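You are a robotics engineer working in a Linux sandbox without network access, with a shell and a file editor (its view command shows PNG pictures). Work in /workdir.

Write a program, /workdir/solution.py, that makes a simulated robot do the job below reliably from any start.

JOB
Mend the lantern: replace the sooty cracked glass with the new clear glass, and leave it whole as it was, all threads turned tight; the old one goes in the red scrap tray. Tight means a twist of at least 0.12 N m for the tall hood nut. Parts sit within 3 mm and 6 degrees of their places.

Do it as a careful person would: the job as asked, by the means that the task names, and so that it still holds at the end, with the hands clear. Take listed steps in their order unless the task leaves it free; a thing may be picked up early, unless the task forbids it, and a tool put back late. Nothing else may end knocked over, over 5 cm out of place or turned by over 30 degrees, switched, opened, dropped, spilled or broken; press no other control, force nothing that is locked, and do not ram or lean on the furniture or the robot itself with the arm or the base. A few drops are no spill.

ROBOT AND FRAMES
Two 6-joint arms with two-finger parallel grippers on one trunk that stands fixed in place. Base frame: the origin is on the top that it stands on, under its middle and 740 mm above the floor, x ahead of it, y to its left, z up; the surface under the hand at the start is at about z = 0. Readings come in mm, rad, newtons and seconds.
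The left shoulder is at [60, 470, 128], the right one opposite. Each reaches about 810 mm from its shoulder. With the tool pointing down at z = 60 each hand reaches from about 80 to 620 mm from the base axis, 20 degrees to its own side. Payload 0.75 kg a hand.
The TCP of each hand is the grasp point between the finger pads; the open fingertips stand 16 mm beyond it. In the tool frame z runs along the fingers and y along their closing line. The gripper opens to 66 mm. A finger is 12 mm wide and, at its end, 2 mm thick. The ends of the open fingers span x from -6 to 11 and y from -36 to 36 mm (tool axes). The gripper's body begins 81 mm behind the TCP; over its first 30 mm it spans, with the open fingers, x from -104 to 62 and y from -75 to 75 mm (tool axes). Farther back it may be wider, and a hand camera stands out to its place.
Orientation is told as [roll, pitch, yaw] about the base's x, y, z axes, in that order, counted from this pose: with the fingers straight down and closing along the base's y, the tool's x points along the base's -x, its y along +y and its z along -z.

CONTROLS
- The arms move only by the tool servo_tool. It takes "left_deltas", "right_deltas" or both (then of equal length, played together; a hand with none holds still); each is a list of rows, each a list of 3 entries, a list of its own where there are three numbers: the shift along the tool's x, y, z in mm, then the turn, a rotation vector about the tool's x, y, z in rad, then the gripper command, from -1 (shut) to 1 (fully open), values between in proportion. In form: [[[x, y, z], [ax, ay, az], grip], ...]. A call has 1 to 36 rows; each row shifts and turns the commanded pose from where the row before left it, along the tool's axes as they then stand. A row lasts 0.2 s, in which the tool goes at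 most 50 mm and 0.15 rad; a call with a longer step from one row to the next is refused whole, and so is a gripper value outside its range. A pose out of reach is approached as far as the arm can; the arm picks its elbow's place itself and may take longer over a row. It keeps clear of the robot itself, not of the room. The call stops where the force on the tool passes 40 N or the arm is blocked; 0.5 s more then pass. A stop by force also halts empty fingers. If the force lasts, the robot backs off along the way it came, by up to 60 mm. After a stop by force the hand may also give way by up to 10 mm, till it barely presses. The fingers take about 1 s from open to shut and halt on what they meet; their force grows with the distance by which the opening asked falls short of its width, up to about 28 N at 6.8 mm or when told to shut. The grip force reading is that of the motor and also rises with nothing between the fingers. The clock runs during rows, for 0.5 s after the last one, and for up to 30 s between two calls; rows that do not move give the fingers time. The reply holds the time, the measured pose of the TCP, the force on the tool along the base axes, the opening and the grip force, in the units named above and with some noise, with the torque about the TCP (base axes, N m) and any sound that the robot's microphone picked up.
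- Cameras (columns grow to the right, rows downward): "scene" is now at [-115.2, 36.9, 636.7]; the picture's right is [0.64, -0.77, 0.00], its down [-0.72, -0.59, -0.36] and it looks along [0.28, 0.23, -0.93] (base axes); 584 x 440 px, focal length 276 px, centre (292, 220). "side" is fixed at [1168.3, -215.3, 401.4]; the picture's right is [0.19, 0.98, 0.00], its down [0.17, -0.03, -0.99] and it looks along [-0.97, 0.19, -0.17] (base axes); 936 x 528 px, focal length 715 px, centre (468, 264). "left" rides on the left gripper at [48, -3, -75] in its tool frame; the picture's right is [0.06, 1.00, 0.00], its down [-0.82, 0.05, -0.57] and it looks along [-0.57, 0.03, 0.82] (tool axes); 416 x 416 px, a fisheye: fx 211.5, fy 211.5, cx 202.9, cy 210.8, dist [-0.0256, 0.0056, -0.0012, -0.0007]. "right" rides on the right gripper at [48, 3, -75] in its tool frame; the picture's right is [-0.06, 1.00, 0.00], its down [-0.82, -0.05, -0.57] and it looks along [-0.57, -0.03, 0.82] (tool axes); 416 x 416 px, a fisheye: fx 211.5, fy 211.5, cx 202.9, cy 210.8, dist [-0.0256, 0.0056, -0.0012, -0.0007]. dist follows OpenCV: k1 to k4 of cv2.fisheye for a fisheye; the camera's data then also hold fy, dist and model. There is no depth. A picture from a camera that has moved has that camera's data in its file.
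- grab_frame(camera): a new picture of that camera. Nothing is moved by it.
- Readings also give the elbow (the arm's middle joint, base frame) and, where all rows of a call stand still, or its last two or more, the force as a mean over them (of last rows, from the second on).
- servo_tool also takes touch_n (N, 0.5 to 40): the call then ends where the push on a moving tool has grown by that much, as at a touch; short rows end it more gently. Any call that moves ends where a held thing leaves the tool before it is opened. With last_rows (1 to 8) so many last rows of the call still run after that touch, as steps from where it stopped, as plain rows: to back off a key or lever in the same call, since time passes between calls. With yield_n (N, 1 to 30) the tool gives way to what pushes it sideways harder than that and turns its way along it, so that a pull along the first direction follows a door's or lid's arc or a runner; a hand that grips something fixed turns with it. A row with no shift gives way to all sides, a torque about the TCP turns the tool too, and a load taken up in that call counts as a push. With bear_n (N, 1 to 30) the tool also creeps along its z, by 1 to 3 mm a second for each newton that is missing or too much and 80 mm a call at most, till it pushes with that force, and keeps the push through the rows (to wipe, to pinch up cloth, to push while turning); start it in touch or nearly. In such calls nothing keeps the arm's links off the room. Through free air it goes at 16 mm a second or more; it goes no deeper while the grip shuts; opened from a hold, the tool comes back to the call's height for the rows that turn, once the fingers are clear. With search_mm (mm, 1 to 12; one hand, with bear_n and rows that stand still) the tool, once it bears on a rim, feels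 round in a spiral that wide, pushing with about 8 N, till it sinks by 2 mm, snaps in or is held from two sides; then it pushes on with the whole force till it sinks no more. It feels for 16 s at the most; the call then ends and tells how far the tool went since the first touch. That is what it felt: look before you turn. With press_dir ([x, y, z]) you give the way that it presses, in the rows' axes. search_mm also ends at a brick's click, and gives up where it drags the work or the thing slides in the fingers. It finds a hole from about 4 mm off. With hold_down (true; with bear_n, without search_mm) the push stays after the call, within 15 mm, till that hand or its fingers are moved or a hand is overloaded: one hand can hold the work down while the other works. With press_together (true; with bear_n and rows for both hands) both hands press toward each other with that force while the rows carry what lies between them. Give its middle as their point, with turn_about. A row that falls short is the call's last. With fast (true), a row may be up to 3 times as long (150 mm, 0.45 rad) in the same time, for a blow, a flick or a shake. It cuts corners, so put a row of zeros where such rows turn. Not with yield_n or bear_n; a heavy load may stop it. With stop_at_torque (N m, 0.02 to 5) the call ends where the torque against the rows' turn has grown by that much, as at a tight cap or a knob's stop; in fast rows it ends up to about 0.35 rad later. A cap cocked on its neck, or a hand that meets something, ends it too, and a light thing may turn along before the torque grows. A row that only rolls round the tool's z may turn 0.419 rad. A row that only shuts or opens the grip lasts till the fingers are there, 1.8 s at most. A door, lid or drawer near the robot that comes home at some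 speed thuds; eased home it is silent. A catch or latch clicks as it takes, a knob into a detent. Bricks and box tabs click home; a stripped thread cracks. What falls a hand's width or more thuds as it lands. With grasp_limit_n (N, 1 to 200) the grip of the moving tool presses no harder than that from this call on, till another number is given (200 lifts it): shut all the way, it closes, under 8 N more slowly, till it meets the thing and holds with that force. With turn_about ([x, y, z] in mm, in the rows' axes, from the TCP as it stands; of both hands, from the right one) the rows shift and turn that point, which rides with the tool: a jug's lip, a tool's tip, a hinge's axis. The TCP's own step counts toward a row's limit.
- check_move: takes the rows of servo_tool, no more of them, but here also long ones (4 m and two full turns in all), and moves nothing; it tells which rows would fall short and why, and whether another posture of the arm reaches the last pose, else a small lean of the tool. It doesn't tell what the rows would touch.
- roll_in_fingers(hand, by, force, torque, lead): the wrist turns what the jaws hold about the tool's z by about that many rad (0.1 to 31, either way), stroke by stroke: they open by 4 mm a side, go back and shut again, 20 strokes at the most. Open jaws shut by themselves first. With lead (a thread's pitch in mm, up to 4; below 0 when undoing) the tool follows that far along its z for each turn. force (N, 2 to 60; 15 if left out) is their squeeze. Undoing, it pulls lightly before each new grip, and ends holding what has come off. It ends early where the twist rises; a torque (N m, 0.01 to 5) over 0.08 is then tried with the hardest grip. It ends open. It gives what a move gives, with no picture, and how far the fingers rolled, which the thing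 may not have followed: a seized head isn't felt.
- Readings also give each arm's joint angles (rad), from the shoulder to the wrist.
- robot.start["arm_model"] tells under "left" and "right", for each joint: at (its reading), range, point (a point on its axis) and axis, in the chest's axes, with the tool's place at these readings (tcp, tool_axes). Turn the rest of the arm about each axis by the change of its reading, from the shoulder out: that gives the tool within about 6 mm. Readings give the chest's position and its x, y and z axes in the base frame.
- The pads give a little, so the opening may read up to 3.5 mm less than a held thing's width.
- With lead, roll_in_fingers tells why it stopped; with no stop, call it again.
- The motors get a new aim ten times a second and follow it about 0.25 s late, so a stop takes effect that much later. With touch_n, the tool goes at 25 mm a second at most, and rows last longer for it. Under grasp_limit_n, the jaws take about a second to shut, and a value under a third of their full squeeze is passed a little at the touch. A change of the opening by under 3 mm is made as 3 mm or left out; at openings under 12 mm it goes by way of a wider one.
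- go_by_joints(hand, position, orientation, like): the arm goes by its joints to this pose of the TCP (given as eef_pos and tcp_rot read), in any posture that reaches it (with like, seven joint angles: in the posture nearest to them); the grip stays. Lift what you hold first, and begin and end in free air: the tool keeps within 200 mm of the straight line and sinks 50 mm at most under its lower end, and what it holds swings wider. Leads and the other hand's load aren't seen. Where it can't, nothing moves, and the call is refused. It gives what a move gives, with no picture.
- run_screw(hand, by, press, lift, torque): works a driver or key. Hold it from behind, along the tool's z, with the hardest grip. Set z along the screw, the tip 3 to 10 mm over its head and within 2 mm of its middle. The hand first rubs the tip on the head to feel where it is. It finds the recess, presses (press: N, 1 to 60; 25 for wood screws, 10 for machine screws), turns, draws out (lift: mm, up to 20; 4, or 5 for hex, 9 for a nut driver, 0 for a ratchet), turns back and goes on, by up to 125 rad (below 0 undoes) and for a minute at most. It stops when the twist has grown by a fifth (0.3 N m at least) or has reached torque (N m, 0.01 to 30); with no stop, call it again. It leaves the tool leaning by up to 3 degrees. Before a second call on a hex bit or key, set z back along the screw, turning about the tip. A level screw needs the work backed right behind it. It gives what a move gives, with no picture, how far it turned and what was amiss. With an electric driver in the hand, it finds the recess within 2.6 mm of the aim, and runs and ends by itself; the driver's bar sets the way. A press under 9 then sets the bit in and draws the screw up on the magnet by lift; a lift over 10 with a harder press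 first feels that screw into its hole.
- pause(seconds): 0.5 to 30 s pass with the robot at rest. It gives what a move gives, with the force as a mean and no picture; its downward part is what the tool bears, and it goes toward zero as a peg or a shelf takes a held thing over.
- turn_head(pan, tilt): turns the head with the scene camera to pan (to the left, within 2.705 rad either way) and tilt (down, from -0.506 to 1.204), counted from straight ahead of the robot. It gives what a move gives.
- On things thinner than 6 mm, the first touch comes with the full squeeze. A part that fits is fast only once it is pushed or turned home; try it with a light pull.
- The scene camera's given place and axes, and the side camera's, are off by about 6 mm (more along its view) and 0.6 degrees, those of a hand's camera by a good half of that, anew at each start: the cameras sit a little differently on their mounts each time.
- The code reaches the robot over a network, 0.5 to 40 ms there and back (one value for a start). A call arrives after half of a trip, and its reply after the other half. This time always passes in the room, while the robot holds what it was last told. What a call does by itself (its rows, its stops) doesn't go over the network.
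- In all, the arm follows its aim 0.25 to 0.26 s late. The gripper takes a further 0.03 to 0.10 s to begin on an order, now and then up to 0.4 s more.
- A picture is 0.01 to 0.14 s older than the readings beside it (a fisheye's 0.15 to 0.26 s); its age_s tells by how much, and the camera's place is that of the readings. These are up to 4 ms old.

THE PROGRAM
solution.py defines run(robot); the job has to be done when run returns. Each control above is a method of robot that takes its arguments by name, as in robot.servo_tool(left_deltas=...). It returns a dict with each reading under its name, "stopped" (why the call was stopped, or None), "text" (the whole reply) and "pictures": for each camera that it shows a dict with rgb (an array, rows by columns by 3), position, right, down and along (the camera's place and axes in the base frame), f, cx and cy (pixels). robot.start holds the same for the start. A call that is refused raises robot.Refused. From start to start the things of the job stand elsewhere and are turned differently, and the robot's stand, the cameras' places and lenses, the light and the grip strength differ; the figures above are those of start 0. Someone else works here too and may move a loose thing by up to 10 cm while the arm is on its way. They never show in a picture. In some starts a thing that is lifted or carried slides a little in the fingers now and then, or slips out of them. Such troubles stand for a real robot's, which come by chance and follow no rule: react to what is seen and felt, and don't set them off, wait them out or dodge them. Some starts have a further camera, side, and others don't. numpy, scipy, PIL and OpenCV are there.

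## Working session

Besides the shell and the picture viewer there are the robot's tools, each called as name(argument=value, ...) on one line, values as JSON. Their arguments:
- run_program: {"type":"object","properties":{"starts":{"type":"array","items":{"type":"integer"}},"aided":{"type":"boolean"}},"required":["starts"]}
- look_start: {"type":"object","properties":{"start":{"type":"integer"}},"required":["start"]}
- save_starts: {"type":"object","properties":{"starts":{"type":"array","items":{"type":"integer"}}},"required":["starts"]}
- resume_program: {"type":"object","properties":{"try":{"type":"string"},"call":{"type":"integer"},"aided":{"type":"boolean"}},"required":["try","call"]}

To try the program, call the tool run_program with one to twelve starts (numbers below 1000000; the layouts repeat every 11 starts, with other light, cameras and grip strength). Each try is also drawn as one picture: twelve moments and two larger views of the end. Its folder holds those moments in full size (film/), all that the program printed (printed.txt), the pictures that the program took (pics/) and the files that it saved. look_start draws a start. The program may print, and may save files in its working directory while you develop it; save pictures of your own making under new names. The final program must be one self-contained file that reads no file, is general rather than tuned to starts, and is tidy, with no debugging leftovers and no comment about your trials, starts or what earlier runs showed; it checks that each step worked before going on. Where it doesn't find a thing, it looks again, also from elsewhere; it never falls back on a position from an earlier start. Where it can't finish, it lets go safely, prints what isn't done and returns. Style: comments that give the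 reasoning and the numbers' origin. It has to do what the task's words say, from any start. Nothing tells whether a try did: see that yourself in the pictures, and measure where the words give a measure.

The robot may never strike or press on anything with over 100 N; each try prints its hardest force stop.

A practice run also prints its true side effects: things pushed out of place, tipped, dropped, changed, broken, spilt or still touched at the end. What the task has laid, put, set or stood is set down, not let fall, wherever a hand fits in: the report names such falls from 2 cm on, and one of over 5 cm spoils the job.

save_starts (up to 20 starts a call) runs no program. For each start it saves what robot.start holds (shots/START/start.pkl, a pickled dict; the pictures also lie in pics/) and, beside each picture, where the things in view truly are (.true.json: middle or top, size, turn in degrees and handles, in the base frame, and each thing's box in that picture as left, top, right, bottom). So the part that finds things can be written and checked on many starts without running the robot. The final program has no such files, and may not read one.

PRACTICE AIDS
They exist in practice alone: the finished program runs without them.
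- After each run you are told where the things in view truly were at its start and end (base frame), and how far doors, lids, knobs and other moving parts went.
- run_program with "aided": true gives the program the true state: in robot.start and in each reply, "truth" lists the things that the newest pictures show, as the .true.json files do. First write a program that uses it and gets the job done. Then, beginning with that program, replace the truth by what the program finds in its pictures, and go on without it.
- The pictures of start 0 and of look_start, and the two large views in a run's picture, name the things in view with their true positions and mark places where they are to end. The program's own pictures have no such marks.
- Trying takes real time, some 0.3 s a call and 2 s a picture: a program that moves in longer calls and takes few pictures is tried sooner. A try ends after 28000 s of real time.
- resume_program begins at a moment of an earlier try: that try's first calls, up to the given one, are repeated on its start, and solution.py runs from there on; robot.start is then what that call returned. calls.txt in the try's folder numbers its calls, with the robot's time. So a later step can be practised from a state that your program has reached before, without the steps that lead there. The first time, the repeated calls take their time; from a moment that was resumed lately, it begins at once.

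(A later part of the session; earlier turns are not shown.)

```bash
cd /workdir; cat src/50_room.py; sed -n 1,330p src/60_job.py
```

```text
# ----------------------------------------------------------------------------------------------
# The room: where things are, the ways between them, and the free places on the table.
# ----------------------------------------------------------------------------------------------

class Thing:
    """One thing of the job.  Its pose is where it was last seen or left, None while it is in a hand."""

    def __init__(self, name, kind, stud=0.0, shape=None):
        self.name, self.kind, self.stud = name, kind, stud      # stud: its x on the lantern
        self.shape = shape or kind.shape                        # how it looks when it is not on the lantern
        self.pose, self.mounted = None, False
        self.rest = kind.height         # the height of its top over the table while it is not on the lantern
        self.rise = 0.0                 # how far it stands above its seat while it is on the lantern
        self.doubt = 0.0                # how far from its pose it may be, as long as no camera has seen it

    def slot(self, rise=None):
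        """Its pose in the lantern's frame."""
        return pose([self.stud, 0, self.kind.seat - TANK.height + (self.rise if rise is None else rise)])

    def columns(self):
        """Upright cylinders that enclose it: rows of x, y, radius, bottom and top."""
        if not stands(self.pose):
            x, y, _ = apply(self.pose, (0, 0, -self.kind.height / 2))
            return [(x, y, np.hypot(self.kind.radius, self.kind.height / 2) + self.doubt, 0.0, self.kind.span(self.pose)[1])]
        solids = self.kind.shape.solids or [(0.0, self.kind.radius, 0.0, 0.0)]
        tops = apply(self.pose, [(x, 0, high) for x, _, _, high in solids])
        return [(x, y, solid[1] + self.doubt, 0.0, z) for (x, y, z), solid in zip(tops, solids)]


def rod(a, b, radius):
    """A slanted rod as a row of upright cylinders."""
    return [(x, y, radius, z - radius, z + radius) for x, y, z in np.linspace(a, b, int(norm(b - a) / radius) + 2)]


class Room:
    # The hand as balls (x, y, z, radius in the tool frame): slide rail, motor, camera and wrist.  They cover
    # the gripper's stated extent, and what the side camera shows of the rest.
    HAND = np.array([(0, 55, -85, 32), (0, -55, -85, 32), (0, 0, -85, 38), (-78, 0, -108, 36), (-40, 0, -115, 30),
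                     (50, 0, -80, 18), (0, 0, -140, 36), (0, 0, -195, 40)], float)
    MARGIN = 35.0       # wanted between the arm and all else: an arm not yet calibrated is up to 25 mm off
    CELL = 10.0         # the table map's grid

    def __init__(self, robot, arms, things):
        self.robot, self.arms, self.things = robot, arms, things
        # The head's mast, which leans back, and the arms' feet: plate, turret and the box behind it.
        self.fixed = [(0, 0, 50, 0, 50), (0, 0, 32, 0, 90)] + rod(90.0 * UP, np.array([-160.0, 0, 560]), 20.0)
        for x, y, _ in (arm.links.shoulder for arm in arms):
            self.fixed += [(x, y, 105, 0, 14), (x, y, 68, 0, 80), (x - 135, y, 70, 0, 58)]
        g = np.arange(-620, 621, self.CELL)
        self.grid = np.dstack(np.meshgrid(g, g, indexing="ij"))
        self.bare = np.zeros(self.grid.shape[:2], bool)         # where the table is known to be bare

    # -- the view from the head

    def overview(self, pans=(0.0, 1.3, -1.3)):
        """Pictures of the head camera; at its steepest tilt three of them cover all that the arms reach."""
        pictures = []
        for pan in pans:
            self.robot.turn_head(pan=pan, tilt=1.2)
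            self.robot.pause(seconds=0.5)
            pictures.append(Picture(self.robot.grab_frame(camera="scene")["pictures"]["scene"]))
        return pictures

    def map_table(self, pictures):
        """Note the bare table, and the leaflet's stand, which is the one tall thing that is not of the job."""
        ground = np.dstack([self.grid, np.zeros(self.bare.shape)])
        views = [picture.share(table_green, ground) for picture in pictures]
        self.bare = sum(match * seen for match, seen in views) > 0.45 * np.maximum(sum(seen for _, seen in views), 1)
        score, stand = LEAFLET.find(pictures, (0, 0, 0), 480, 10.0, np.arange(0, 2 * np.pi, 0.06))
        if score > 0.45:
            sheet = apply(stand, leaflet_points(np.linspace(-200, 200, 15), np.linspace(20, 265, 7)))
            self.fixed += [(x, y, 22, 0, z + 10) for x, y, z in sheet]

    def add_to_map(self, picture):
        """A hand camera sees the table behind what hides it from the head."""
        match, seen = picture.share(table_green, np.dstack([self.grid, np.zeros(self.bare.shape)]))
        self.bare |= seen & (match > 0.6) & (norm(self.grid - picture.pose[:2, 3]) < 300)

    # -- keeping clear

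    def obstacles(self, arm, skip=()):
        columns = list(self.fixed)
        for thing in self.things:
            if thing.pose is not None and thing not in skip:
                columns += thing.columns()
        for other in self.arms:
            if other is not arm and other not in skip:
                elbow, wrist, tool = other.links.chain(other.q)
                columns += rod(other.links.shoulder, elbow, 45.0) + rod(elbow, wrist, 45.0)
                columns += rod(wrist, tool[:3, 3] + 50 * UP, 90.0)
        return np.array(columns, float)

    def balls(self, arm, q):
        """Forearm, hand, fingers and load at the readings q: rows of x, y, z and radius."""
        elbow, wrist, tool = arm.links.chain(q + arm.cal.error(q))
        y = arm.width / 2
        hand = np.vstack([self.HAND, [(0, s * (y + dy), z, r) for s in (-1, 1) for dy, z, r in ((14, -40, 22), (0, 8, 8))]])
        if arm.load:
            kind = arm.load.kind
            rims = apply(arm.grasp, circles((0, kind.radius - 4), 4 - kind.height, 12))
            hand = np.vstack([hand, np.column_stack([rims, np.full(len(rims), 4.0)])])
        middles = np.vstack([np.linspace(elbow, wrist, 6), apply(tool, hand[:, :3])])
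        return np.column_stack([middles, np.r_[np.full(6, 35.0), hand[:, 3]]])

    def gaps(self, arm, joints, skip=(), table=False):
        """For each set of readings, the least distance from the arm to anything else; the table counts if asked for."""
        c = np.vstack([self.obstacles(arm, skip)] + [(0, 0, 2000, -100, 0)] * table)
        b = np.array([self.balls(arm, q) for q in joints])[:, :, None]
        beside = np.hypot(b[..., 0] - c[:, 0], b[..., 1] - c[:, 1]) - c[:, 2]
        above = np.maximum(b[..., 2] - c[:, 4], c[:, 3] - b[..., 2])
        apart = np.hypot(np.maximum(beside, 0), np.maximum(above, 0)) + np.minimum(np.maximum(beside, above), 0)
        return (apart - b[..., 3]).min(axis=(1, 2))

    def route(self, arm, goal):
        """Readings that lead to the tool pose goal: up, across (drawn in toward the shoulder if need be), down."""
        start = arm.tool
        ends = [arm.q, arm.cal.readings_for(goal)]
        if not arm.links.allows(ends[1]):
            raise Trouble("a place is out of the %s arm's reach" % arm.side)
        far = norm(goal[:3, 3] - start[:3, 3]) > 130

        def raised(T, z, within):
            for r in np.arange(min(arm.distance(T[:3, 3]), within), 130, -10):
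                q = arm.cal.readings_for(pose([*(arm.links.shoulder[:2] + r * heading(arm.azimuth(T[:3, 3]))), z], T[:3, :3]))
                if arm.links.allows(q):
                    return [q]
            return []

        best = (-np.inf, None)
        level = max(start[2, 3], goal[2, 3], 170.0 * far)       # on a longer way, above all that lies on the table
        for lift, within in itertools.product((0, 25, 55, 90, 140, 200), (600, 400, 300, 210)):
            z = level + lift
            keys = ends[:1] + raised(start, z, 600) + raised(start, z, within) + raised(goal, z, within)
            keys += raised(goal, z, 600) + ends[1:]
            joints = [arm.q]
            for q in keys[1:]:      # a row takes 0.2 s: these steps make 160 mm a second at a middling reach
                n = int(np.ceil((np.abs(q - joints[-1]) / [0.07, 0.07, 0.07, 0.1, 0.1, 0.12]).max() - 0.05))
                joints += list(np.linspace(joints[-1], q, n + 1)[1:])
            joints = joints[1:] or ends[1:]
            gaps = self.gaps(arm, [arm.q] + joints, table=True)
            places = np.array([arm.cal.true_pose(q)[:3, 3] for q in [arm.q] + joints])
            # Near its two ends a way cannot be much clearer than they are.
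            wanted = np.minimum.reduce([np.full(len(gaps), self.MARGIN)] + [
                gaps[i] - 3 + 0.3 * np.maximum(norm(places - places[i]) - 40, 0) for i in (0, -1)])
            spare = (gaps - wanted).min()
            if spare >= 0:
                return joints
            if gaps.min() > min(gaps[0] - 3, gaps[-1] - 3, 8):
                best = max(best, (spare, joints), key=lambda option: option[0])
        if best[1] is None:
            raise Trouble("the %s arm has no clear way" % arm.side)
        return best[1]

    def travel(self, arm, goal):
        for _ in range(3):
            if not arm.follow(self.route(arm, goal)):
                return
            arm.go(moved(arm.tool, 20 * UP))
        raise Trouble("the %s arm is held up on its way" % arm.side)

    def stow(self, arm):
        """Out of the other arm's way and of the head camera's view: straight ahead of its own shoulder."""
        T = pointing_down(arm.links.shoulder + [240, 0, 200], 0.0)
        if norm(arm.tool[:3, 3] - T[:3, 3]) > 30:
            self.travel(arm, T)

    # -- free places

    def free_places(self, thing, arms, near, kept=()):
        """Places to set a thing down, the best first: in reach of these arms, near a point, off the discs kept."""
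        bare = self.bare.copy()
        for x, y, r in [c[:3] for c in self.obstacles(arms[0], skip=[thing]) if c[3] < 60] + list(kept):
            bare &= norm(self.grid - (x, y)) > r
        room = cv2.distanceTransform(np.pad(bare, 1).astype(np.uint8), cv2.DIST_L2, 5)[1:-1, 1:-1] * self.CELL
        room -= thing.kind.radius
        # 30 mm cover the map's error and the open fingers; more is better, as someone may move things about.
        merit = np.where(room > 30, np.minimum(room, 70) / 50 + np.minimum(room, 120) / 150, -np.inf)
        merit -= norm(self.grid - near[:2]) / 300
        for arm in arms:
            out = self.grid - arm.links.shoulder[:2]
            merit -= 6 / len(arms) * ramp(norm(out), 470, 640) + 2 * ramp(norm(out), 260, 200)
            merit[(norm(out) < 200) | (norm(out) > 640) | (np.abs(np.arctan2(out[..., 1], out[..., 0])) > 2.7)] = -np.inf
        while merit.max() > -np.inf:
            place = self.grid.reshape(-1, 2)[merit.argmax()]
            merit[norm(self.grid - place) < 25] = -np.inf
            yield place

# ----------------------------------------------------------------------------------------------
# The job.
# ----------------------------------------------------------------------------------------------

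TURNS = np.arange(-12, 12) * np.pi / 12     # the ways round in which a thing may be gripped
# How far a thing that stands on its support may be from a near guess: x, y, z, the two tilts, the turn.
STANDING = np.array([3.0, 3.0, 1.0, 0.006, 0.006, 0.05])
LEANING = np.array([3.0, 3.0, 2.0, 0.08, 0.08, 0.05])
SEATED = np.array([0.7, 0.7, 1.5, 0.004, 0.004, 0.01])
IN_HAND = np.array([1.5, 1.5, 1.5, 0.015, 0.015, 0.015])
LYING = np.array([1.0, 3.0, 3.0, 0.15, 0.01, 0.05])        # its x points down
ASKEW = np.array([5.0, 5.0, 5.0, 0.06, 0.06, 0.06])
WIDE = (7, 5, 3, 2, 1.5)    # px, the reaches of the search for edges from a poor guess
PADS = pose([0, 0, 8])      # the middle of where the pads hold a thing, in the tool frame
SURE = 0.6          # the support from which a fit is believed: true ones have 0.7 or more, chance ones under 0.5
TRAY_FLOOR = 4.0
BRIM = 142.0        # the height of the hood's brim on the lantern
# How far over its seat a part meets what guides it: the seat ring's top for the glass, else the studs' tops.
ENTRY = {GLASS: 5.0, COLLAR: 13.0, HOOD: 10.0, NUT: 7.0}
# How far the hand steps aside (tool axes) for the camera to see the studs past a part that it holds.
ASIDE = {GLASS: (0, 0, 0), COLLAR: (0, 40, 0), HOOD: (0, 90, 0), NUT: (-18, 0, 0)}
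PITCH = 0.8         # of the studs' thread, from the nut's rise per turn
THREAD = 5.2        # the nut's rise at which it comes free; it is then still 1.8 mm down on the stud's tip
TIGHT = 0.12        # N m, as the job asks
HARDEST = 200       # as a grasp limit: none


class Job:
    def __init__(self, robot):
        self.arms = [Arm(robot, "left"), Arm(robot, "right")]
        self.lantern, self.tray, self.board = Thing("lantern", TANK), Thing("tray", TRAY), Thing("board", BOARD)
        self.old, self.new = Thing("old glass", GLASS), Thing("new glass", GLASS, shape=clear_glass_shape())
        self.collar, self.hood = Thing("collar", COLLAR), Thing("hood", HOOD)
        self.nuts = [Thing("first nut", NUT, STUD_X), Thing("second nut", NUT, -STUD_X)]
        self.parts = [self.old, self.new, self.collar, self.hood] + self.nuts
        for part in self.parts:
            part.mounted = part is not self.new
        self.room = Room(robot, self.arms, self.parts + [self.lantern, self.tray, self.board])
        self.main = None        # the arm nearer to the lantern

    # -- what is known

    def shape_of(self, thing):
        if thing is not self.lantern:
            return thing.shape
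        return Shape(TANK.shape, *[p.kind.shape.at(*p.slot()[[0, 2], 3]) for p in self.parts if p.mounted])

    def record(self, thing, place):
        """Note where a thing is.  One that looks the same when turned is taken to have turned the least."""
        if thing.kind.period and thing.pose is not None:
            turn = yaw_of(place) - yaw_of(thing.pose)
            place = place @ pose(R=rot_z(wrap(turn, thing.kind.period) - turn))
        thing.pose = place
        for part in self.parts:
            if thing is self.lantern and part.mounted:
                part.pose = place @ part.slot()

    def survey(self):
        """Find the lantern, the tray and the board from the head, by their colours."""
        for arm in sorted(self.arms, key=lambda a: -abs(a.tool[1, 3])):
            self.room.stow(arm)
        pictures, wanted = [], [(self.lantern, HOOD, HOOD.seat), (self.tray, TRAY, 25.0), (self.board, BOARD, 8.0)]
        for pans in ((0.0, 1.3, -1.3), (0.6, 2.2, -2.2, -0.6)):
            pictures += self.room.overview(pans)
            for thing, kind, z in wanted:
                turns = np.arange(0, kind.period, 0.1) if kind is not HOOD else (0.0,)
                score, place = kind.pattern.find(pictures, (0, 0, z), 560, 5.0, turns)
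                note('survey', thing.name, score, place[:3, 3], np.degrees(yaw_of(place)))  #D
                if score > 0.45:
                    self.record(thing, upright(place[:2, 3], thing.rest, yaw_of(place)))
            missing = [thing.name for thing, _, _ in wanted if thing.pose is None]
< truncated lines 260-282 >
...              fit = other if other.support > fit.support + 0.08 else fit
            note('  held', arm.load.name, fit.support, fit.seen, twist(inv(guess) @ fit.place) * DEG, arm.width)  #D
            if fit.support > 0.5:
                arm.grasp = inv(arm.tool) @ fit.place
            picture.cover_shape(shape, inv(picture.pose) @ arm.tool @ arm.grasp)
        return picture

    def near_fit(self, picture, thing):
        """Fit a thing close to where it was last; the two arms' ideas of a place differ by up to 12 mm."""
        guess, spread = upright(thing.pose[:2, 3], thing.rest, yaw_of(thing.pose)), STANDING
        if not stands(thing.pose):
            guess, spread = thing.pose, LYING if tilt_of(thing.pose) > 0.8 else STANDING
        elif thing.kind is GLASS or tilt_of(thing.pose) > 0.06:     # it may stand on the edge of something
            guess, spread = thing.pose, LEANING
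        turns = (-0.05, 0.0, 0.05) if thing.kind.period else (0.0,)
        return locate(picture, self.shape_of(thing), guess, spread, offsets(13.0, 1.0, turns=turns))

    def own_fit(self, picture, part):
        """Fit a part on the lantern by itself: it has some play there, a nut has its own height, and it may not be home."""
        shape = part.kind.shape
        fit = locate(picture, shape, part.pose, SEATED, offsets(heights=np.arange(-3.0, 7.0)))
        if fit.support < SURE:
            tilted = [part.pose @ nudge([0, 0, 0, *(tilt * heading(way)), 0]) for tilt, way in
                      [(0.0, 0.0)] + [(0.12, way) for way in np.arange(4) * np.pi / 2]]
            trials = offsets(10.0, 1.0, np.arange(-2.0, 16.0, 2.0), (-0.1, 0.0, 0.1) if part.kind.period else (0.0,))
            other = best_of(locate(picture, shape, T, ASKEW, trials, WIDE) for T in tilted)
            fit = other if other.support > max(fit.support + 0.15, SURE) else fit
        return fit

    def far_fit(self, picture, thing, half=130.0, spread=STANDING, heights=(0.0,)):
        """Search a picture for a thing that may have been moved and turned: by its colour, or else by its rings."""
        shape, kind = self.shape_of(thing), thing.kind
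        guess, rings = upright(thing.pose[:2, 3], thing.rest, yaw_of(thing.pose)), shape.rings()
        for twin in self.parts:
            if twin.kind is kind and twin is not thing and twin.pose is not None:
                picture.cover_shape(kind.shape, inv(picture.pose) @ twin.pose)
        if kind is NUT:
            return self.fallen_fit(picture, thing, 2 * half)
        if kind is GLASS:
            spread, heights = LEANING, GLASS.height + np.array([0.0, BOARD.height]) - thing.rest
        if thing is self.lantern and self.hood.mounted:
            slot = self.hood.slot()[:3, 3]
            starts = [moved(HOOD.pattern.find([picture], guess[:3, 3] + slot, half, 3.0, heights=heights)[1], -slot)]
        elif kind.pattern:
            turns = (0.0,) if rings.curves else np.arange(0, kind.period, 0.06)
            starts = [kind.pattern.find([picture], guess[:3, 3], half, 2.0, turns, heights)[1]]
        else:
            trials = offsets(half, 2.0, heights)
            to_eye = picture.pose[:3, 3] - (guess @ trials)[:, :3, 3]
            steep = to_eye[:, 2] > 0.7 * norm(to_eye[:, :2])        # seen flat, a ring would fit any straight edge
            starts = [picture.pose @ T for T in search(picture, rings, inv(picture.pose) @ guess, trials[steep], 6)]
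        trials = offsets(2.0)
        if kind is GLASS:
            trials = offsets(2.0, 1.0, (-4.0, 0.0, 4.0), tilts=0.09)
            starts = [pose(T[:3, 3], rot_exp([*tilt, 0])) for T in starts for tilt in disc(0.17, 0.17)]
        elif rings.curves:      # they give its place; the other edges then tell how it is turned
            fits = sorted((locate(picture, rings, T, spread, offsets(4.0), WIDE) for T in starts), key=lambda f: -f.merit)
            trials = offsets(2.0, turns=np.arange(-0.1, 0.11, 0.025))
            starts = [fit.place @ pose(R=rot_z(turn)) for fit in fits[:2] for turn in np.arange(0, kind.period, 0.2)]
        return best_of(locate(picture, shape, T, spread, trials) for T in starts)

    def fallen_fit(self, picture, nut, half):
        """Search for a nut on the table and on the hood's brim: standing, on its head, or on its side."""
        attitudes = [(np.eye(3), STANDING), (rot_y(np.pi), STANDING)] + [(rot_z(a) @ rot_y(np.pi / 2), LYING) for a in TURNS]
        floors = [((*nut.pose[:2, 3], 0.0), half)] + [((*self.lantern.pose[:2, 3], BRIM), HOOD.radius)] * self.hood.mounted
        fits = []
        for floor, within in floors:
            middle = NUT.pattern.find([picture], floor + 18 * UP, within, 2.0)[1][:3, 3]
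            for R, spread in attitudes:
                guess = pose(middle, R) @ pose(12 * UP)
                guess = moved(guess, (floor[2] - NUT.span(guess)[0]) * UP)
                fits.append(locate(picture, NUT.shape, guess, spread, offsets(10.0, 1.0, (-3.0, 0.0, 4.0))))
        return best_of(fits)

    def spot(self, arm, thing, half=130.0):
        """Take a picture and look for a thing where it should be, then all round.  Gives how far it was off, or None."""
        picture = self.look(arm)
        whole = self.lantern if thing.mounted else thing
        fit = self.near_fit(picture, whole)
        note('near', whole.name, fit.support, fit.keyed, fit.seen, twist(inv(whole.pose) @ fit.place) * DEG, fit.place[:3, 3])  #D
        if whole.doubt > 10 or not self.sure(fit, whole):
            fit = self.far_fit(picture, whole, half, LEANING if whole.doubt else STANDING)
            note('far', whole.name, fit.support, fit.keyed, fit.seen, fit.shown, fit.place[:3, 3], fit.place[:3, 2], truth(whole))  #D
            if not self.sure(fit, whole, 0.05) or fit.shown < 0.4:      # so wide a search meets more chance fits
                return None
            if whole.kind is NUT:
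                whole.rest = fit.place[2, 3]
        before = thing.pose
        self.record(whole, fit.place)
        if thing.mounted:
            own = self.own_fit(picture, thing)
            note('  own', thing.name, own.support, own.seen, twist(inv(self.place_at(thing, whole)) @ own.place) * DEG)  #D
            if own.support > 0.5:
                rise = (inv(self.place_at(thing, whole)) @ own.place)[2, 3]
                thing.pose, thing.rise = own.place, rise * (thing.kind is NUT or rise > 2.5)
            elif thing.doubt:
                return None
        thing.doubt = 0.0
        return norm(thing.pose[:2, 3] - before[:2, 3])

    @staticmethod
    def sure(fit, thing, more=0.0):
        """Whether to believe a fit.  Its rings alone fit a thing however it is turned, so the other edges must agree."""
        return fit.seen >= 15 and fit.support > SURE + more and (fit.keyed > 0.4 + more or not thing.kind.period)

    def viewpoint(self, arm, p, ahead, height, turn=0.0, lean=0.0, aside=0.0):
        """A tool pose over the point p, drawn back where that is out of reach; None where there is no room."""
        way = arm.azimuth(p)
        out = max(arm.distance(p) + ahead, 175.0)
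        for back, higher in itertools.product((0, 20, 40, 70, 100, 140), (0, 40)):
            xy = arm.links.shoulder[:2] + (out - back) * heading(way) + aside * heading(way + np.pi / 2)
            T = pointing_down([*xy, p[2] + height + higher], arm.azimuth(xy) + turn, lean)
            if out - back >= 175 and arm.reaches(T) and self.room.gaps(arm, [arm.cal.readings_for(T)])[0] > 25:
                return T
        return None

    def find(self, arm, thing):
        """Find a thing with the hand camera: from over its last place, else from other sides and higher up."""
        self.use(arm)
        for ahead, aside, height, turn in ((0, 0, 75, 0), (-60, 0, 130, 0), (20, 70, 130, 0.8), (20, -70, 130, -0.8),
                                           (70, 0, 130, 0), (-110, 60, 110, 0), (-110, -60, 110, 0), (0, 0, 60, 1.5)):
            whole = self.lantern if thing.mounted else thing
            T = self.viewpoint(arm, whole.pose[:3, 3], ahead, height + whole.doubt / 2, turn, aside=aside)
            if T is not None:
                self.room.travel(arm, T)
                if self.spot(arm, thing) is not None:
                    return
        raise Trouble("the %s is not to be found" % thing.name)

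    def use(self, arm):
        for other in self.arms:
            if other is not arm:
                self.room.stow(other)

    def calibrate(self, arm, mark):
        """Teach an arm its own errors by looking at its fingers, and at one thing from several poses."""
        self.use(arm)
        arm.cal.begin(mark.pose)
        arm.open_to(66)
        # Ahead, height, turn, lean: first from well above, as the arm may be 25 mm off; the leaning view tells
        # the forearm's errors from the wrist's, the turned ones the wrist's from the camera's.
        views = [(-30, 130, 0, 0), (-120, 90, 0, 0.3), (0, 75, 0, 0), (0, 75, 1.3, 0), (0, 75, -1.3, 0), (-60, 120, 0.6, 0),
                 (-70, 90, -0.6, 0.2), (40, 100, 0, -0.15)]
        low = 45 * (mark.rest < 100)        # a flat thing is larger, and fills the picture from farther off
        for ahead, height, turn, lean in views * 3:
            T = self.viewpoint(arm, mark.pose[:3, 3], ahead, height + low, turn, lean)
            if T is None:
                continue
            self.room.travel(arm, T)
            picture, known = arm.look(at_fingers=len(arm.cal.fingers) < 3), len(arm.cal.sightings)
            fit = locate(picture, self.shape_of(mark), mark.pose, ASKEW, offsets(6.0, 1.5), WIDE)
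            if known < 2 or fit.support < 0.7:
                fit = max(fit, self.far_fit(picture, mark, 140.0, ASKEW, np.arange(-28.0, 29.0, 7.0)),
                          key=lambda f: f.support)
            note('sight', mark.name, fit.support, fit.seen, twist(inv(mark.pose) @ fit.place) * DEG)  #D
            if fit.support < SURE or fit.seen < 60:
                continue
            shift = norm(fit.place[:2, 3] - mark.pose[:2, 3])
            self.record(mark, fit.place)
            if not known or shift > (25 if known == 1 else 8):      # more than is left of the arm's error: it was moved
                start = arm.cal.mark()[:2, 3] if not known and shift < 45 else mark.pose[:2, 3]
                arm.cal.begin(upright(start, mark.rest, yaw_of(mark.pose)))
            fit.pose = inv(picture.pose) @ mark.pose
            worst = arm.cal.saw_mark(arm.q, fit)
            self.record(mark, arm.cal.mark())
            if known >= 2:
                self.room.add_to_map(picture)
            note('  cal', worst, np.degrees(arm.cal.values[:6]), arm.cal.values[6:9], mark.pose[:3, 3])  #D
            if len(arm.cal.sightings) >= 6:
                if worst < 6 and arm.cal.fingers:
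                    arm.calibrated = True
                    return
                arm.cal.begin(mark.pose)
        raise Trouble("the %s arm gets no steady view of the %s" % (arm.side, mark.name))

    # -- choosing how to take a thing

    def place_at(self, thing, goal):
        """A thing's pose at a goal, which is the lantern, the tray or a point of the table."""
        if goal is self.lantern:
            return goal.pose @ thing.slot(0.0)
        if goal is self.tray:
            return upright(goal.pose[:2, 3], TRAY_FLOOR + thing.kind.height, yaw_of(goal.pose))
        return upright(goal, thing.kind.height)

    @staticmethod
    def lift(kind, on_lantern):
        """How far a thing is lifted straight up: over the tray's rim, or 10 mm over what it passes on the lantern."""
        if not on_lantern:
            return 35.0
        return (COLLAR.seat if kind is HOOD else TANK.height) + 10.0 - (kind.seat - kind.height)

    def efforts(self, arm, thing, place, on_lantern, lean):
        """For each of TURNS, how awkward it is to hold a thing at this place and to lift it clear; inf if impossible."""
        kind = thing.kind
        grips = [place @ pointing_down([0, 0, kind.grip_z], turn, lean) for turn in TURNS]
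        low, high = ([arm.cal.readings_for(moved(T, z * UP)) for T in grips] for z in (-5, self.lift(kind, on_lantern) + 5))
        possible = np.array([arm.links.allows(a) and arm.links.allows(b) for a, b in zip(low, high)])
        skip = [thing, self.other(arm)] + (self.assembly() if on_lantern else [self.tray, self.board] * (kind is GLASS))
        gap = np.minimum(self.room.gaps(arm, low, skip), self.room.gaps(arm, high, skip))
        above = self.room.gaps(arm, [arm.cal.readings_for(moved(T, 110 * UP)) for T in grips], skip)     # the way in
        # On the lantern the fingers close across the line of the studs: the camera then sees both, and beside
        # the glass the fingers have room for 45 degrees either way.
        across = np.abs(np.sin(TURNS)) * (on_lantern and kind is not NUT)
        effort = np.abs(np.array(low)[:, 5]) + 6 * ramp(np.minimum(gap, above), 35, 8) + 4 * lean + 3 * across
        return np.where(possible & (gap > 8) & (across < (0.72 if kind is GLASS else 2)), effort, np.inf)

    def best_grip(self, arm, thing, goal, source=None):
        """The least effort to take a thing to a goal, and the turn and lean of the grip for it."""
        options, keyed = [], goal is self.lantern and thing.kind.period
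        start = (thing.pose, thing.mounted) if source is None else (self.place_at(thing, source), False)
        for lean in (0.0, 0.2, 0.4) if thing.kind is GLASS else (0.0,):     # leaning out adds 40 and 80 mm of reach
            leaving = self.efforts(arm, thing, self.place_at(thing, goal), goal is self.lantern, lean)
            total = self.efforts(arm, thing, *start, lean) + (leaving if keyed else leaving.min())
            options.append((total.min(), TURNS[total.argmin()], lean))
        return min(options)

    def assembly(self):
        return [self.lantern] + [part for part in self.parts if part.mounted]

    def other(self, arm):
        return self.arms[arm is self.arms[0]]

    def handover(self, thing, goal, giver):
        """A place where one arm can leave a thing for the other, or None."""
        options = [(self.best_grip(giver, thing, p)[0] + self.best_grip(self.other(giver), thing, goal, p)[0] + 0.1 * i, i, p)
                   for i, p in zip(range(14), self.room.free_places(thing, self.arms, self.lantern.pose[:3, 3]))]
        return min(options)[2] if options and min(options)[0] < np.inf else None

    def parking(self, arm, thing):
        """A place on the table for a part.  Room is kept for handing over, and for the larger parts to come."""
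        middle, kept = self.lantern.pose[:3, 3], []
        if self.other(arm).distance(middle) > 500 and thing.kind is not GLASS:
            kept += [(*p, 60.0) for _, p in zip(range(1), self.room.free_places(self.old, self.arms, middle + [150, 0, 0]))]
        for part in (self.hood, self.collar):
            if part.mounted and part.kind.radius > thing.kind.radius:
```

```bash
cd /workdir; sed -n 330,740p src/60_job.py
```

```text
            if part.mounted and part.kind.radius > thing.kind.radius:
                kept += [(*p, 70.0) for _, p in zip(range(1), self.room.free_places(part, [arm], middle, kept))]
        for spared in (kept, []):
            for _, p in zip(range(30), self.room.free_places(thing, [arm], middle, spared)):
                if self.efforts(arm, thing, self.place_at(thing, p), False, 0.0).min() < 1.0:
                    return p
        raise Trouble("there is no room for the %s" % thing.name)

    # -- taking and leaving

    def take(self, arm, thing, goal):
        """Grip a thing that has just been seen, and lift it clear.  Gives whether the hand has it."""
        kind = thing.kind
        if not kind.period and not thing.mounted:       # a round thing's turn counts from the arm's own direction
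            thing.pose = thing.pose @ pose(R=rot_z(arm.azimuth(thing.pose[:3, 3]) - yaw_of(thing.pose)))
        effort, turn, lean = self.best_grip(arm, thing, goal)
        note('grip', thing.name, effort, turn, lean)  #D
        if effort == np.inf:
            return False
        grip = pointing_down([0, 0, kind.grip_z], turn, lean)
        if not self.reach_round(arm, thing, lambda: thing.pose @ grip):
            return False
        arm.shut(kind.squeeze)
        status(arm, 'shut')  #D
        if abs(arm.width - kind.width) > 4:
            self.withdraw(arm, kind)
            return False
        arm.turn, arm.lean_out = turn, lean
        height = self.lift(kind, thing.mounted) - thing.rise * thing.mounted
        self.hold(arm, thing)
        arm.go(moved(arm.tool, height * UP), 4.0)
        self.look(arm)
        return True

    def reach_round(self, arm, thing, grip):
        """Bring the open fingers down round a thing, to the tool pose grip(), with a last look from just above."""
        kind = thing.kind
        hover = 28.0 - kind.grip_z + 13 * (thing.mounted and kind is GLASS)     # fingertips 12 mm over it, or over the studs
        arm.open_to(kind.opening)
        self.room.travel(arm, moved(grip(), hover * UP))
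        off = self.spot(arm, thing)
        if off is None or off > 8:
            return False
        arm.settle(moved(grip(), hover * UP), within=1.0, heights=4.0)
        # First till the fingertips are 10 mm down its side: should they land on it, they press with 20 N at the most.
        for T in (moved(grip(), (6.0 - kind.grip_z) * UP), grip()):
            if arm.go(T, 6.0) or arm.tool[2, 3] - T[2, 3] > 6:
                self.withdraw(arm, kind)
                return False
        arm.settle(grip(), PADS[:3, 3], 0.6)
        return True

    def withdraw(self, arm, kind):
        """Open, and go up till the fingertips are over what they held."""
        arm.open_to(kind.opening)
        arm.go(moved(arm.tool, (30.0 - kind.grip_z) * UP), 6.0)

    @staticmethod
    def hold(arm, thing):
        """From now on a thing counts as being in the hand."""
        arm.load, arm.grasp = thing, inv(arm.tool) @ thing.pose
        thing.pose, thing.mounted = None, False

    def release(self, arm, goal):
        """From now on what the hand held counts as standing at a goal; the next look has to bear that out."""
        thing, arm.load = arm.load, None
        thing.pose, thing.mounted, thing.doubt = arm.tool @ arm.grasp, goal is self.lantern, 2.0
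        thing.rest, thing.rise = self.place_at(thing, goal)[2, 3], THREAD * (thing.mounted and thing.kind is NUT)

    def offer(self, arm, goal, turn, attempt=0):
        """Let what the hand holds down at a goal till it bears.  Gives its height over its place, or None.

        turn is the grip's turn in the frame of that place.
        """
        thing, kind, guided = arm.load, arm.load.kind, goal is self.lantern
        top, entry = self.lift(kind, guided), ENTRY[kind] if guided else 0.0
        # After two misses the aim itself is likely to be off, so it is varied by about the holes' play.
        aside = 0.8 * heading(2.1 * attempt) * (attempt >= 2)

        def tool(height):
            return moved(self.place_at(thing, goal) @ pose(R=rot_z(turn - arm.turn)) @ inv(arm.grasp), [*aside, height])

        if isinstance(goal, Thing) and not any(self.sight_past(arm, goal, lambda: tool(top + 3)) for _ in range(4)):
            return None
        self.room.travel(arm, tool(top))
        if not guided:
            self.look(arm)
        if top > entry + 16:
            arm.settle(tool(top), within=1.0, heights=4.0)
            arm.go(tool(entry + 12), 6.0)
            if guided:
                self.spot(arm, goal)
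        bottom = apply(arm.grasp, (0, 0, -kind.height))
        height = arm.lower(tool(0.0), bottom, entry, 0.3 if guided else 2.0, STUD_X * bool(guided and kind.period))
        status(arm, 'lowered %.1f' % height)  #D
        return height

    def leave(self, arm, goal):
        """Set what the hand holds down at a goal and let go.  Gives whether it went down all the way."""
        thing, kind, guided = arm.load, arm.load.kind, goal is self.lantern
        for attempt in range(7 if guided else 2):
            efforts = self.efforts(arm, thing, self.place_at(thing, goal), guided, arm.lean_out)
            height = self.offer(arm, goal, arm.turn if guided and kind.period else TURNS[efforts.argmin()], attempt)
            if height is None:
                break
            if height < (2.0 if guided else 6.0):       # away from the lantern the arm's heights are good to 3 mm
                self.release(arm, goal)
                self.withdraw(arm, kind)
                if self.spot(arm, thing) is None:
                    self.find(arm, thing)
                note('left', thing.name, thing.pose[:3, 3], thing.rise, truth(thing), truth(self.lantern))  #D
                return True
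            arm.go(moved(arm.tool, (self.lift(kind, guided) - height) * UP), 4.0)
        return False

    def park(self, arm, place=None):
        """Set what the hand holds down on the table."""
        for _ in range(3):
            place = self.parking(arm, arm.load) if place is None else place
            if self.leave(arm, place):
                return
            self.room.bare &= norm(self.room.grid - place) > 50         # something lies there after all
            place = None
        raise Trouble("the %s cannot be set down" % arm.load.name)

    def sight_past(self, arm, goal, over):
        """Look at a goal past what the hand holds, from beside the tool pose over().  Gives whether it is still there."""
        shift = np.array(ASIDE[arm.load.kind] if goal is self.lantern else (0, 70, 0))
        views = [moved(over(), over()[:3, :3] @ (shift * [1, s, 1]) * [1, 1, 0]) for s in (1, -1)]
        views = [T for T in views if arm.reaches(T)] or [over()]
        gaps = self.room.gaps(arm, [arm.cal.readings_for(T) for T in views], self.assembly())
        self.room.travel(arm, views[np.argmax(np.minimum(gaps, 50) - [0.01 * arm.distance(T[:3, 3]) for T in views])])
        off = self.spot(arm, goal)
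        if off is None:
            self.find(arm, goal)
        return off is not None and off < 8

    def bring(self, thing, goal=None):
        """Take a thing to the lantern, to the tray, or (with no goal) to a free place on the table."""
        for _ in range(10):
            if self.arrived(thing, goal):
                return
            arm, stop = self.choose_arm(thing, goal) if goal else (self.main, self.parking(self.main, thing))
            note('bring', thing.name, arm.side, getattr(stop, 'name', stop))  #D
            if not arm.calibrated:
                self.calibrate(arm, min((self.tray, self.board), key=lambda mark: arm.distance(mark.pose[:3, 3])))
            if stop is self.tray:
                self.find(arm, stop)
            self.find(arm, thing)
            if self.take(arm, thing, stop):
                if not isinstance(stop, Thing):
                    self.park(arm, stop)
                elif not self.leave(arm, stop):         # a new grip may do better
                    self.park(arm)
        raise Trouble("the %s does not get to its place" % thing.name)

    def choose_arm(self, thing, goal):
        """The arm for a thing's next move, and where it takes it: to the goal, or to where the other arm takes over."""
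        efforts = [self.best_grip(arm, thing, goal)[0] + 2 * (not arm.calibrated) for arm in self.arms]
        if min(efforts) < np.inf:
            return self.arms[int(np.argmin(efforts))], goal
        giver = min(self.arms, key=lambda arm: arm.distance(thing.pose[:3, 3]))
        stop = self.handover(thing, goal, giver)
        if stop is None:
            raise Trouble("no way is found to get the %s to the %s" % (thing.name, goal.name))
        return giver, stop

    def arrived(self, thing, goal):
        """Whether a thing was last seen at its goal: within the job's 3 mm and 6 degrees, or clear of the tray's walls."""
        if goal is None or thing.mounted != (goal is self.lantern):
            return goal is None and not thing.mounted
        off = apply(inv(self.place_at(thing, goal)), thing.pose[:3, 3])
        if goal is self.tray:
            return np.all(np.abs(off) < [34, 24, 8]) and tilt_of(thing.pose) < 0.1
        return norm(off) < 2.8 and tilt_of(thing.pose) < 0.08 and abs(goal.pose[2, 3] - TANK.height) < 4

    def recover(self):
        """Find again what has slipped out of a hand: on its place on the lantern, or else on the table."""
        arm = next(arm for arm in self.arms if arm.load)
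        thing, last = arm.load, arm.tool @ arm.grasp
        note('SLIP', thing.name, last[:3, 3])  #D
        arm.load = None
        arm.go(moved(arm.tool, 30 * UP), 6.0)       # before they open: the shut fingers may be inside a tube
        arm.open_to(thing.kind.opening)
        slot = self.place_at(thing, self.lantern)
        if norm(last[:2, 3] - slot[:2, 3]) < 25:
            thing.pose, thing.mounted, thing.doubt, thing.rise = slot, True, 5.0, THREAD * (thing.kind is NUT)
            try:
                return self.find(arm, thing)
            except Trouble:
                pass
        thing.rest = thing.kind.height
        thing.pose, thing.mounted, thing.doubt = upright(last[:2, 3], thing.rest, yaw_of(last)), False, 30.0
        self.find(arm, thing)
        note('found', thing.name, thing.pose[:3, 3], truth(thing))  #D

    # -- the nuts.  The wrist turns them in strokes; a roll above 0 turns a nut down.

    def sweep(self, arm, nut):
        """The least and the greatest yaw between which the hand can turn freely over a nut."""
        p = self.place_at(nut, self.lantern)[:3, 3] + NUT.grip_z * UP
        yaws = arm.azimuth(p) + np.linspace(-2.7, 2.7, 37)      # the wrist's range, less its reading's error
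        free = self.room.gaps(arm, [arm.cal.readings_for(pointing_down(p, yaw)) for yaw in yaws], self.assembly() + [nut]) > 15
        runs = [[yaw for yaw, _ in run] for clear, run in itertools.groupby(zip(yaws, free), key=lambda pair: pair[1]) if clear]
        longest = max(runs, key=len, default=[])
        if len(longest) < 6:
            raise Trouble("there is no room to turn the " + nut.name)
        return longest[0], longest[-1]

    def grip_nut(self, arm, nut, way, squeeze):
        """Shut the fingers squarely on a nut on its stud, for a stroke down (way 1) or up (-1).  Gives the stroke's angle."""
        def grip():
            return pointing_down(nut.pose[:3, 3] + NUT.grip_z * UP, yaws[way > 0])

        for _ in range(6):
            if arm.grip == -1:          # still shut on it from the last stroke
                yaws = self.sweep(arm, nut)
                arm.open_to(NUT.opening)
                arm.roll(arm.links.sign * (arm.cal.readings_for(grip())[5] - arm.q[5]))
            else:
                self.find(arm, nut)
                yaws = self.sweep(arm, nut)
                if not self.reach_round(arm, nut, grip):
                    continue
            # A few newtons sideways shift the whole lantern, so every stroke starts from a new look.
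            if self.spot(arm, nut) is not None and norm(arm.miss(grip(), PADS[:3, 3])[0][:2]) < 6:
                arm.settle(grip(), PADS[:3, 3], 0.45)
                miss = norm(arm.miss(grip(), PADS[:3, 3])[0][:2])  #D
                arm.shut(squeeze)
                note('gripped', nut.name, 'miss', miss, 'rise', nut.rise, 'w', arm.width, truth(nut), truth(self.lantern))  #D
                if abs(arm.width - NUT.width) < 4:
                    return yaws[1] - yaws[0]
            self.withdraw(arm, NUT)
        raise Trouble("the %s cannot be gripped" % nut.name)

    def held_rise(self, arm):
        """How far the nut in the hand is over its seat, by a new picture in which the lantern may be tipped."""
        picture = self.look(arm)
        fit = locate(picture, self.shape_of(self.lantern), self.lantern.pose, LEANING, offsets(8.0, 1.0, (0.0, 2.0, 4.0)), WIDE)
        lantern = fit.place if fit.support > 0.5 else self.lantern.pose
        rise = (inv(lantern @ arm.load.slot(0.0)) @ arm.tool @ arm.grasp)[2, 3]
        note('held rise', rise, fit.support, fit.seen, fit.place[2, 3], np.degrees(tilt_of(fit.place)), truth(arm.load))  #D
        return rise

    def comes_away(self, arm):
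        """Try the nut in the hand with a light pull.  One that is fast is left on its stud, still gripped.

        A free nut rises from the hood as far as the hand does.  On a fast one the fingers slide, or the lantern tips.
        """
        nut, before, z = arm.load, self.held_rise(arm), arm.tool[2, 3]
        for _ in range(4):
            if arm.tool[2, 3] < z + 4.5:
                arm.go(moved(arm.tool, (z + 6.0 - arm.tool[2, 3]) * UP), 2.0)
        lifted = arm.tool[2, 3] - z
        if self.held_rise(arm) - before > lifted / 2:
            return True
        arm.go(moved(arm.tool, -lifted * UP), 2.0)
        self.release(arm, self.lantern)
        nut.rise, nut.doubt = before, 0.0
        nut.pose = self.lantern.pose @ nut.slot()
        return False

    def hold_nut(self, arm, nut):
        """Count the gripped nut as being in the hand."""
        arm.turn, arm.lean_out = wrap(yaw_of(arm.tool @ pose(R=FINGERS_DOWN)) - yaw_of(nut.pose)), 0.0
        self.hold(arm, nut)

    def take_off(self, nut):
        """Turn a nut off its stud and stand it on the table."""
        arm, turned = self.main, 0.0
        if nut.mounted and nut.rise < 1.5:
            # A tight nut lets go within 0.7 rad.  Pressed down meanwhile, the lantern does not turn along.
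            self.grip_nut(arm, nut, -1, HARDEST)
            arm.roll(-0.7, 0.1, bear_n=6)
            status(arm, 'broke')  #D
        while nut.mounted:
            angle = self.grip_nut(arm, nut, -1, NUT.squeeze)
            arm.roll(-angle)
            turned += PITCH * angle / (2 * np.pi)
            # The fingers must not open on a free nut, so the pulls begin early: its rise is measured to about 0.3 mm.
            if max(nut.rise + PITCH * angle / (2 * np.pi), turned - 1.0) > THREAD - 0.6:
                self.hold_nut(arm, nut)
                if self.comes_away(arm):
                    arm.go(moved(arm.tool, 12 * UP), 4.0)
                    self.park(arm)
                elif turned > 3 * THREAD:
                    raise Trouble("the %s does not come off" % nut.name)

    def set_on(self, nut):
        """Set a nut on its stud and give it a first stroke, till a pull shows that its thread has taken."""
        arm = self.main
        for attempt in range(12):
            if nut.mounted:             # it has slipped on to its stud
                angle = self.grip_nut(arm, nut, 1, NUT.squeeze)
                self.hold_nut(arm, nut)
            else:
                if not arm.load:
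                    self.find(arm, nut)
                    if not self.take(arm, nut, self.lantern):
                        continue
                low, high = self.sweep(arm, nut)
                angle = high - low
                if self.offer(arm, self.lantern, high - yaw_of(self.lantern.pose), attempt) is None:
                    continue
            if self.held_rise(arm) < (THREAD + ENTRY[NUT]) / 2:         # else it stands on the stud's top
                arm.roll(angle)
            if not self.comes_away(arm):
                return
            arm.go(moved(arm.tool, 6 * UP), 4.0)
            if attempt % 4 == 3:        # a new grip may do better
                self.park(arm)
        raise Trouble("the thread of the %s does not take" % nut.name)

    def tighten(self, nut):
        """Run a nut down and turn it tight.

        Its twist rises over the last radian.  At about 0.18 N m the lantern turns along on the table, which spares the
        thread.  A twist that the nut bears for some seconds is proof of its tightness, since it would give way else.
        """
        arm, idle, twists = self.main, [], []
        for _ in range(40):
            angle = self.grip_nut(arm, nut, 1, NUT.squeeze)
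            if nut.rise > 1.6:          # a stroke's 0.7 mm, and twice the error of the measured rise
                if not arm.roll(angle, stop_at_torque=0.1):
                    idle.append(arm.steady_twist(3))
                continue
            arm.shut(HARDEST)
            friction = np.clip(np.median(idle or [0.03]), 0.0, 0.05)       # the wrist's own, as a free nut shows it
            while angle > 0.3:
                step = 0.05 if twists and twists[-1] > 0.05 else 0.3
                arm.roll(step)
                angle -= step
                twists.append((arm.steady_twist() if arm.twisting > friction + 0.04 else arm.twisting) - friction)
                note('twist %.3f' % twists[-1], 'friction %.3f' % friction, step)  #D
                # Aim a quarter over what is asked; settle for less only when the lantern has begun to follow.
                if np.mean(twists[-3:]) > 1.25 * TIGHT or sum(t > 1.08 * TIGHT for t in twists) >= 7:
                    self.withdraw(arm, NUT)
                    self.find(arm, nut)
                    note('TIGHT', nut.name, nut.rise, truth(nut), truth(self.lantern))  #D
                    if nut.rise > 2.0:
                        raise Trouble("the %s has stuck above its seat" % nut.name)
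                    return
            if sum(t > 0.7 * TIGHT for t in twists) > 20:
                break
        raise Trouble("the %s does not get tight" % nut.name)

    # -- the whole

    def steps(self):
        """What is to be done, in order.  A step that is begun again takes up from the state that it finds."""
        yield "find the things", self.survey
        yield "look the lantern over", lambda: self.calibrate(self.main, self.lantern)
        for nut in self.nuts:
            yield "take off the " + nut.name, functools.partial(self.take_off, nut)
        for part in (self.hood, self.collar):
            yield "take off the " + part.name, functools.partial(self.bring, part)
        yield "put the old glass in the tray", functools.partial(self.bring, self.old, self.tray)
        for part in (self.new, self.collar, self.hood):
            yield "put on the " + part.name, functools.partial(self.bring, part, self.lantern)
        for nut in self.nuts:
            yield "put on the " + nut.name, functools.partial(self.set_on, nut)
            yield "tighten the " + nut.name, functools.partial(self.tighten, nut)
        yield "take the hands away", lambda: self.room.stow(self.main)

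    def do(self, step):
        for _ in range(6):
            try:
                return step()
            except Slip:
                self.recover()
        raise Trouble("things keep slipping out of the fingers")

    def let_go(self):
        """Leave the work safely: what is held goes on the table, and the open hands draw back."""
        for arm in self.arms:
            with contextlib.suppress(Trouble, Slip, arm.robot.Refused):
                if arm.load:
                    self.park(arm)
            with contextlib.suppress(Trouble, Slip, arm.robot.Refused):
                if arm.load:            # no free place is in reach: down where it is, till it bears
                    place = upright((arm.tool @ arm.grasp)[:2, 3], arm.load.kind.height, yaw_of(arm.tool @ arm.grasp))
                    arm.lower(place @ inv(arm.grasp), PADS[:3, 3], within=5.0)
            arm.load = None
            with contextlib.suppress(Trouble, arm.robot.Refused):
                if arm.grip == -1:
                    arm.open_to(min(arm.width + 12, 66))
                    arm.go(moved(arm.tool, 35 * UP), 6.0)
                self.room.stow(arm)


def run(robot):
    job = Job(robot)
    steps = list(job.steps())
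    for i, (_, step) in enumerate(steps):
        try:
            job.do(step)
        except (Trouble, robot.Refused) as trouble:
            job.let_go()
            print("Stopped: %s.  Not done: %s." % (trouble, "; ".join(name for name, _ in steps[i:])))
            return
    print("The lantern is mended, both nuts are tight, and the old glass is in the tray.")
```

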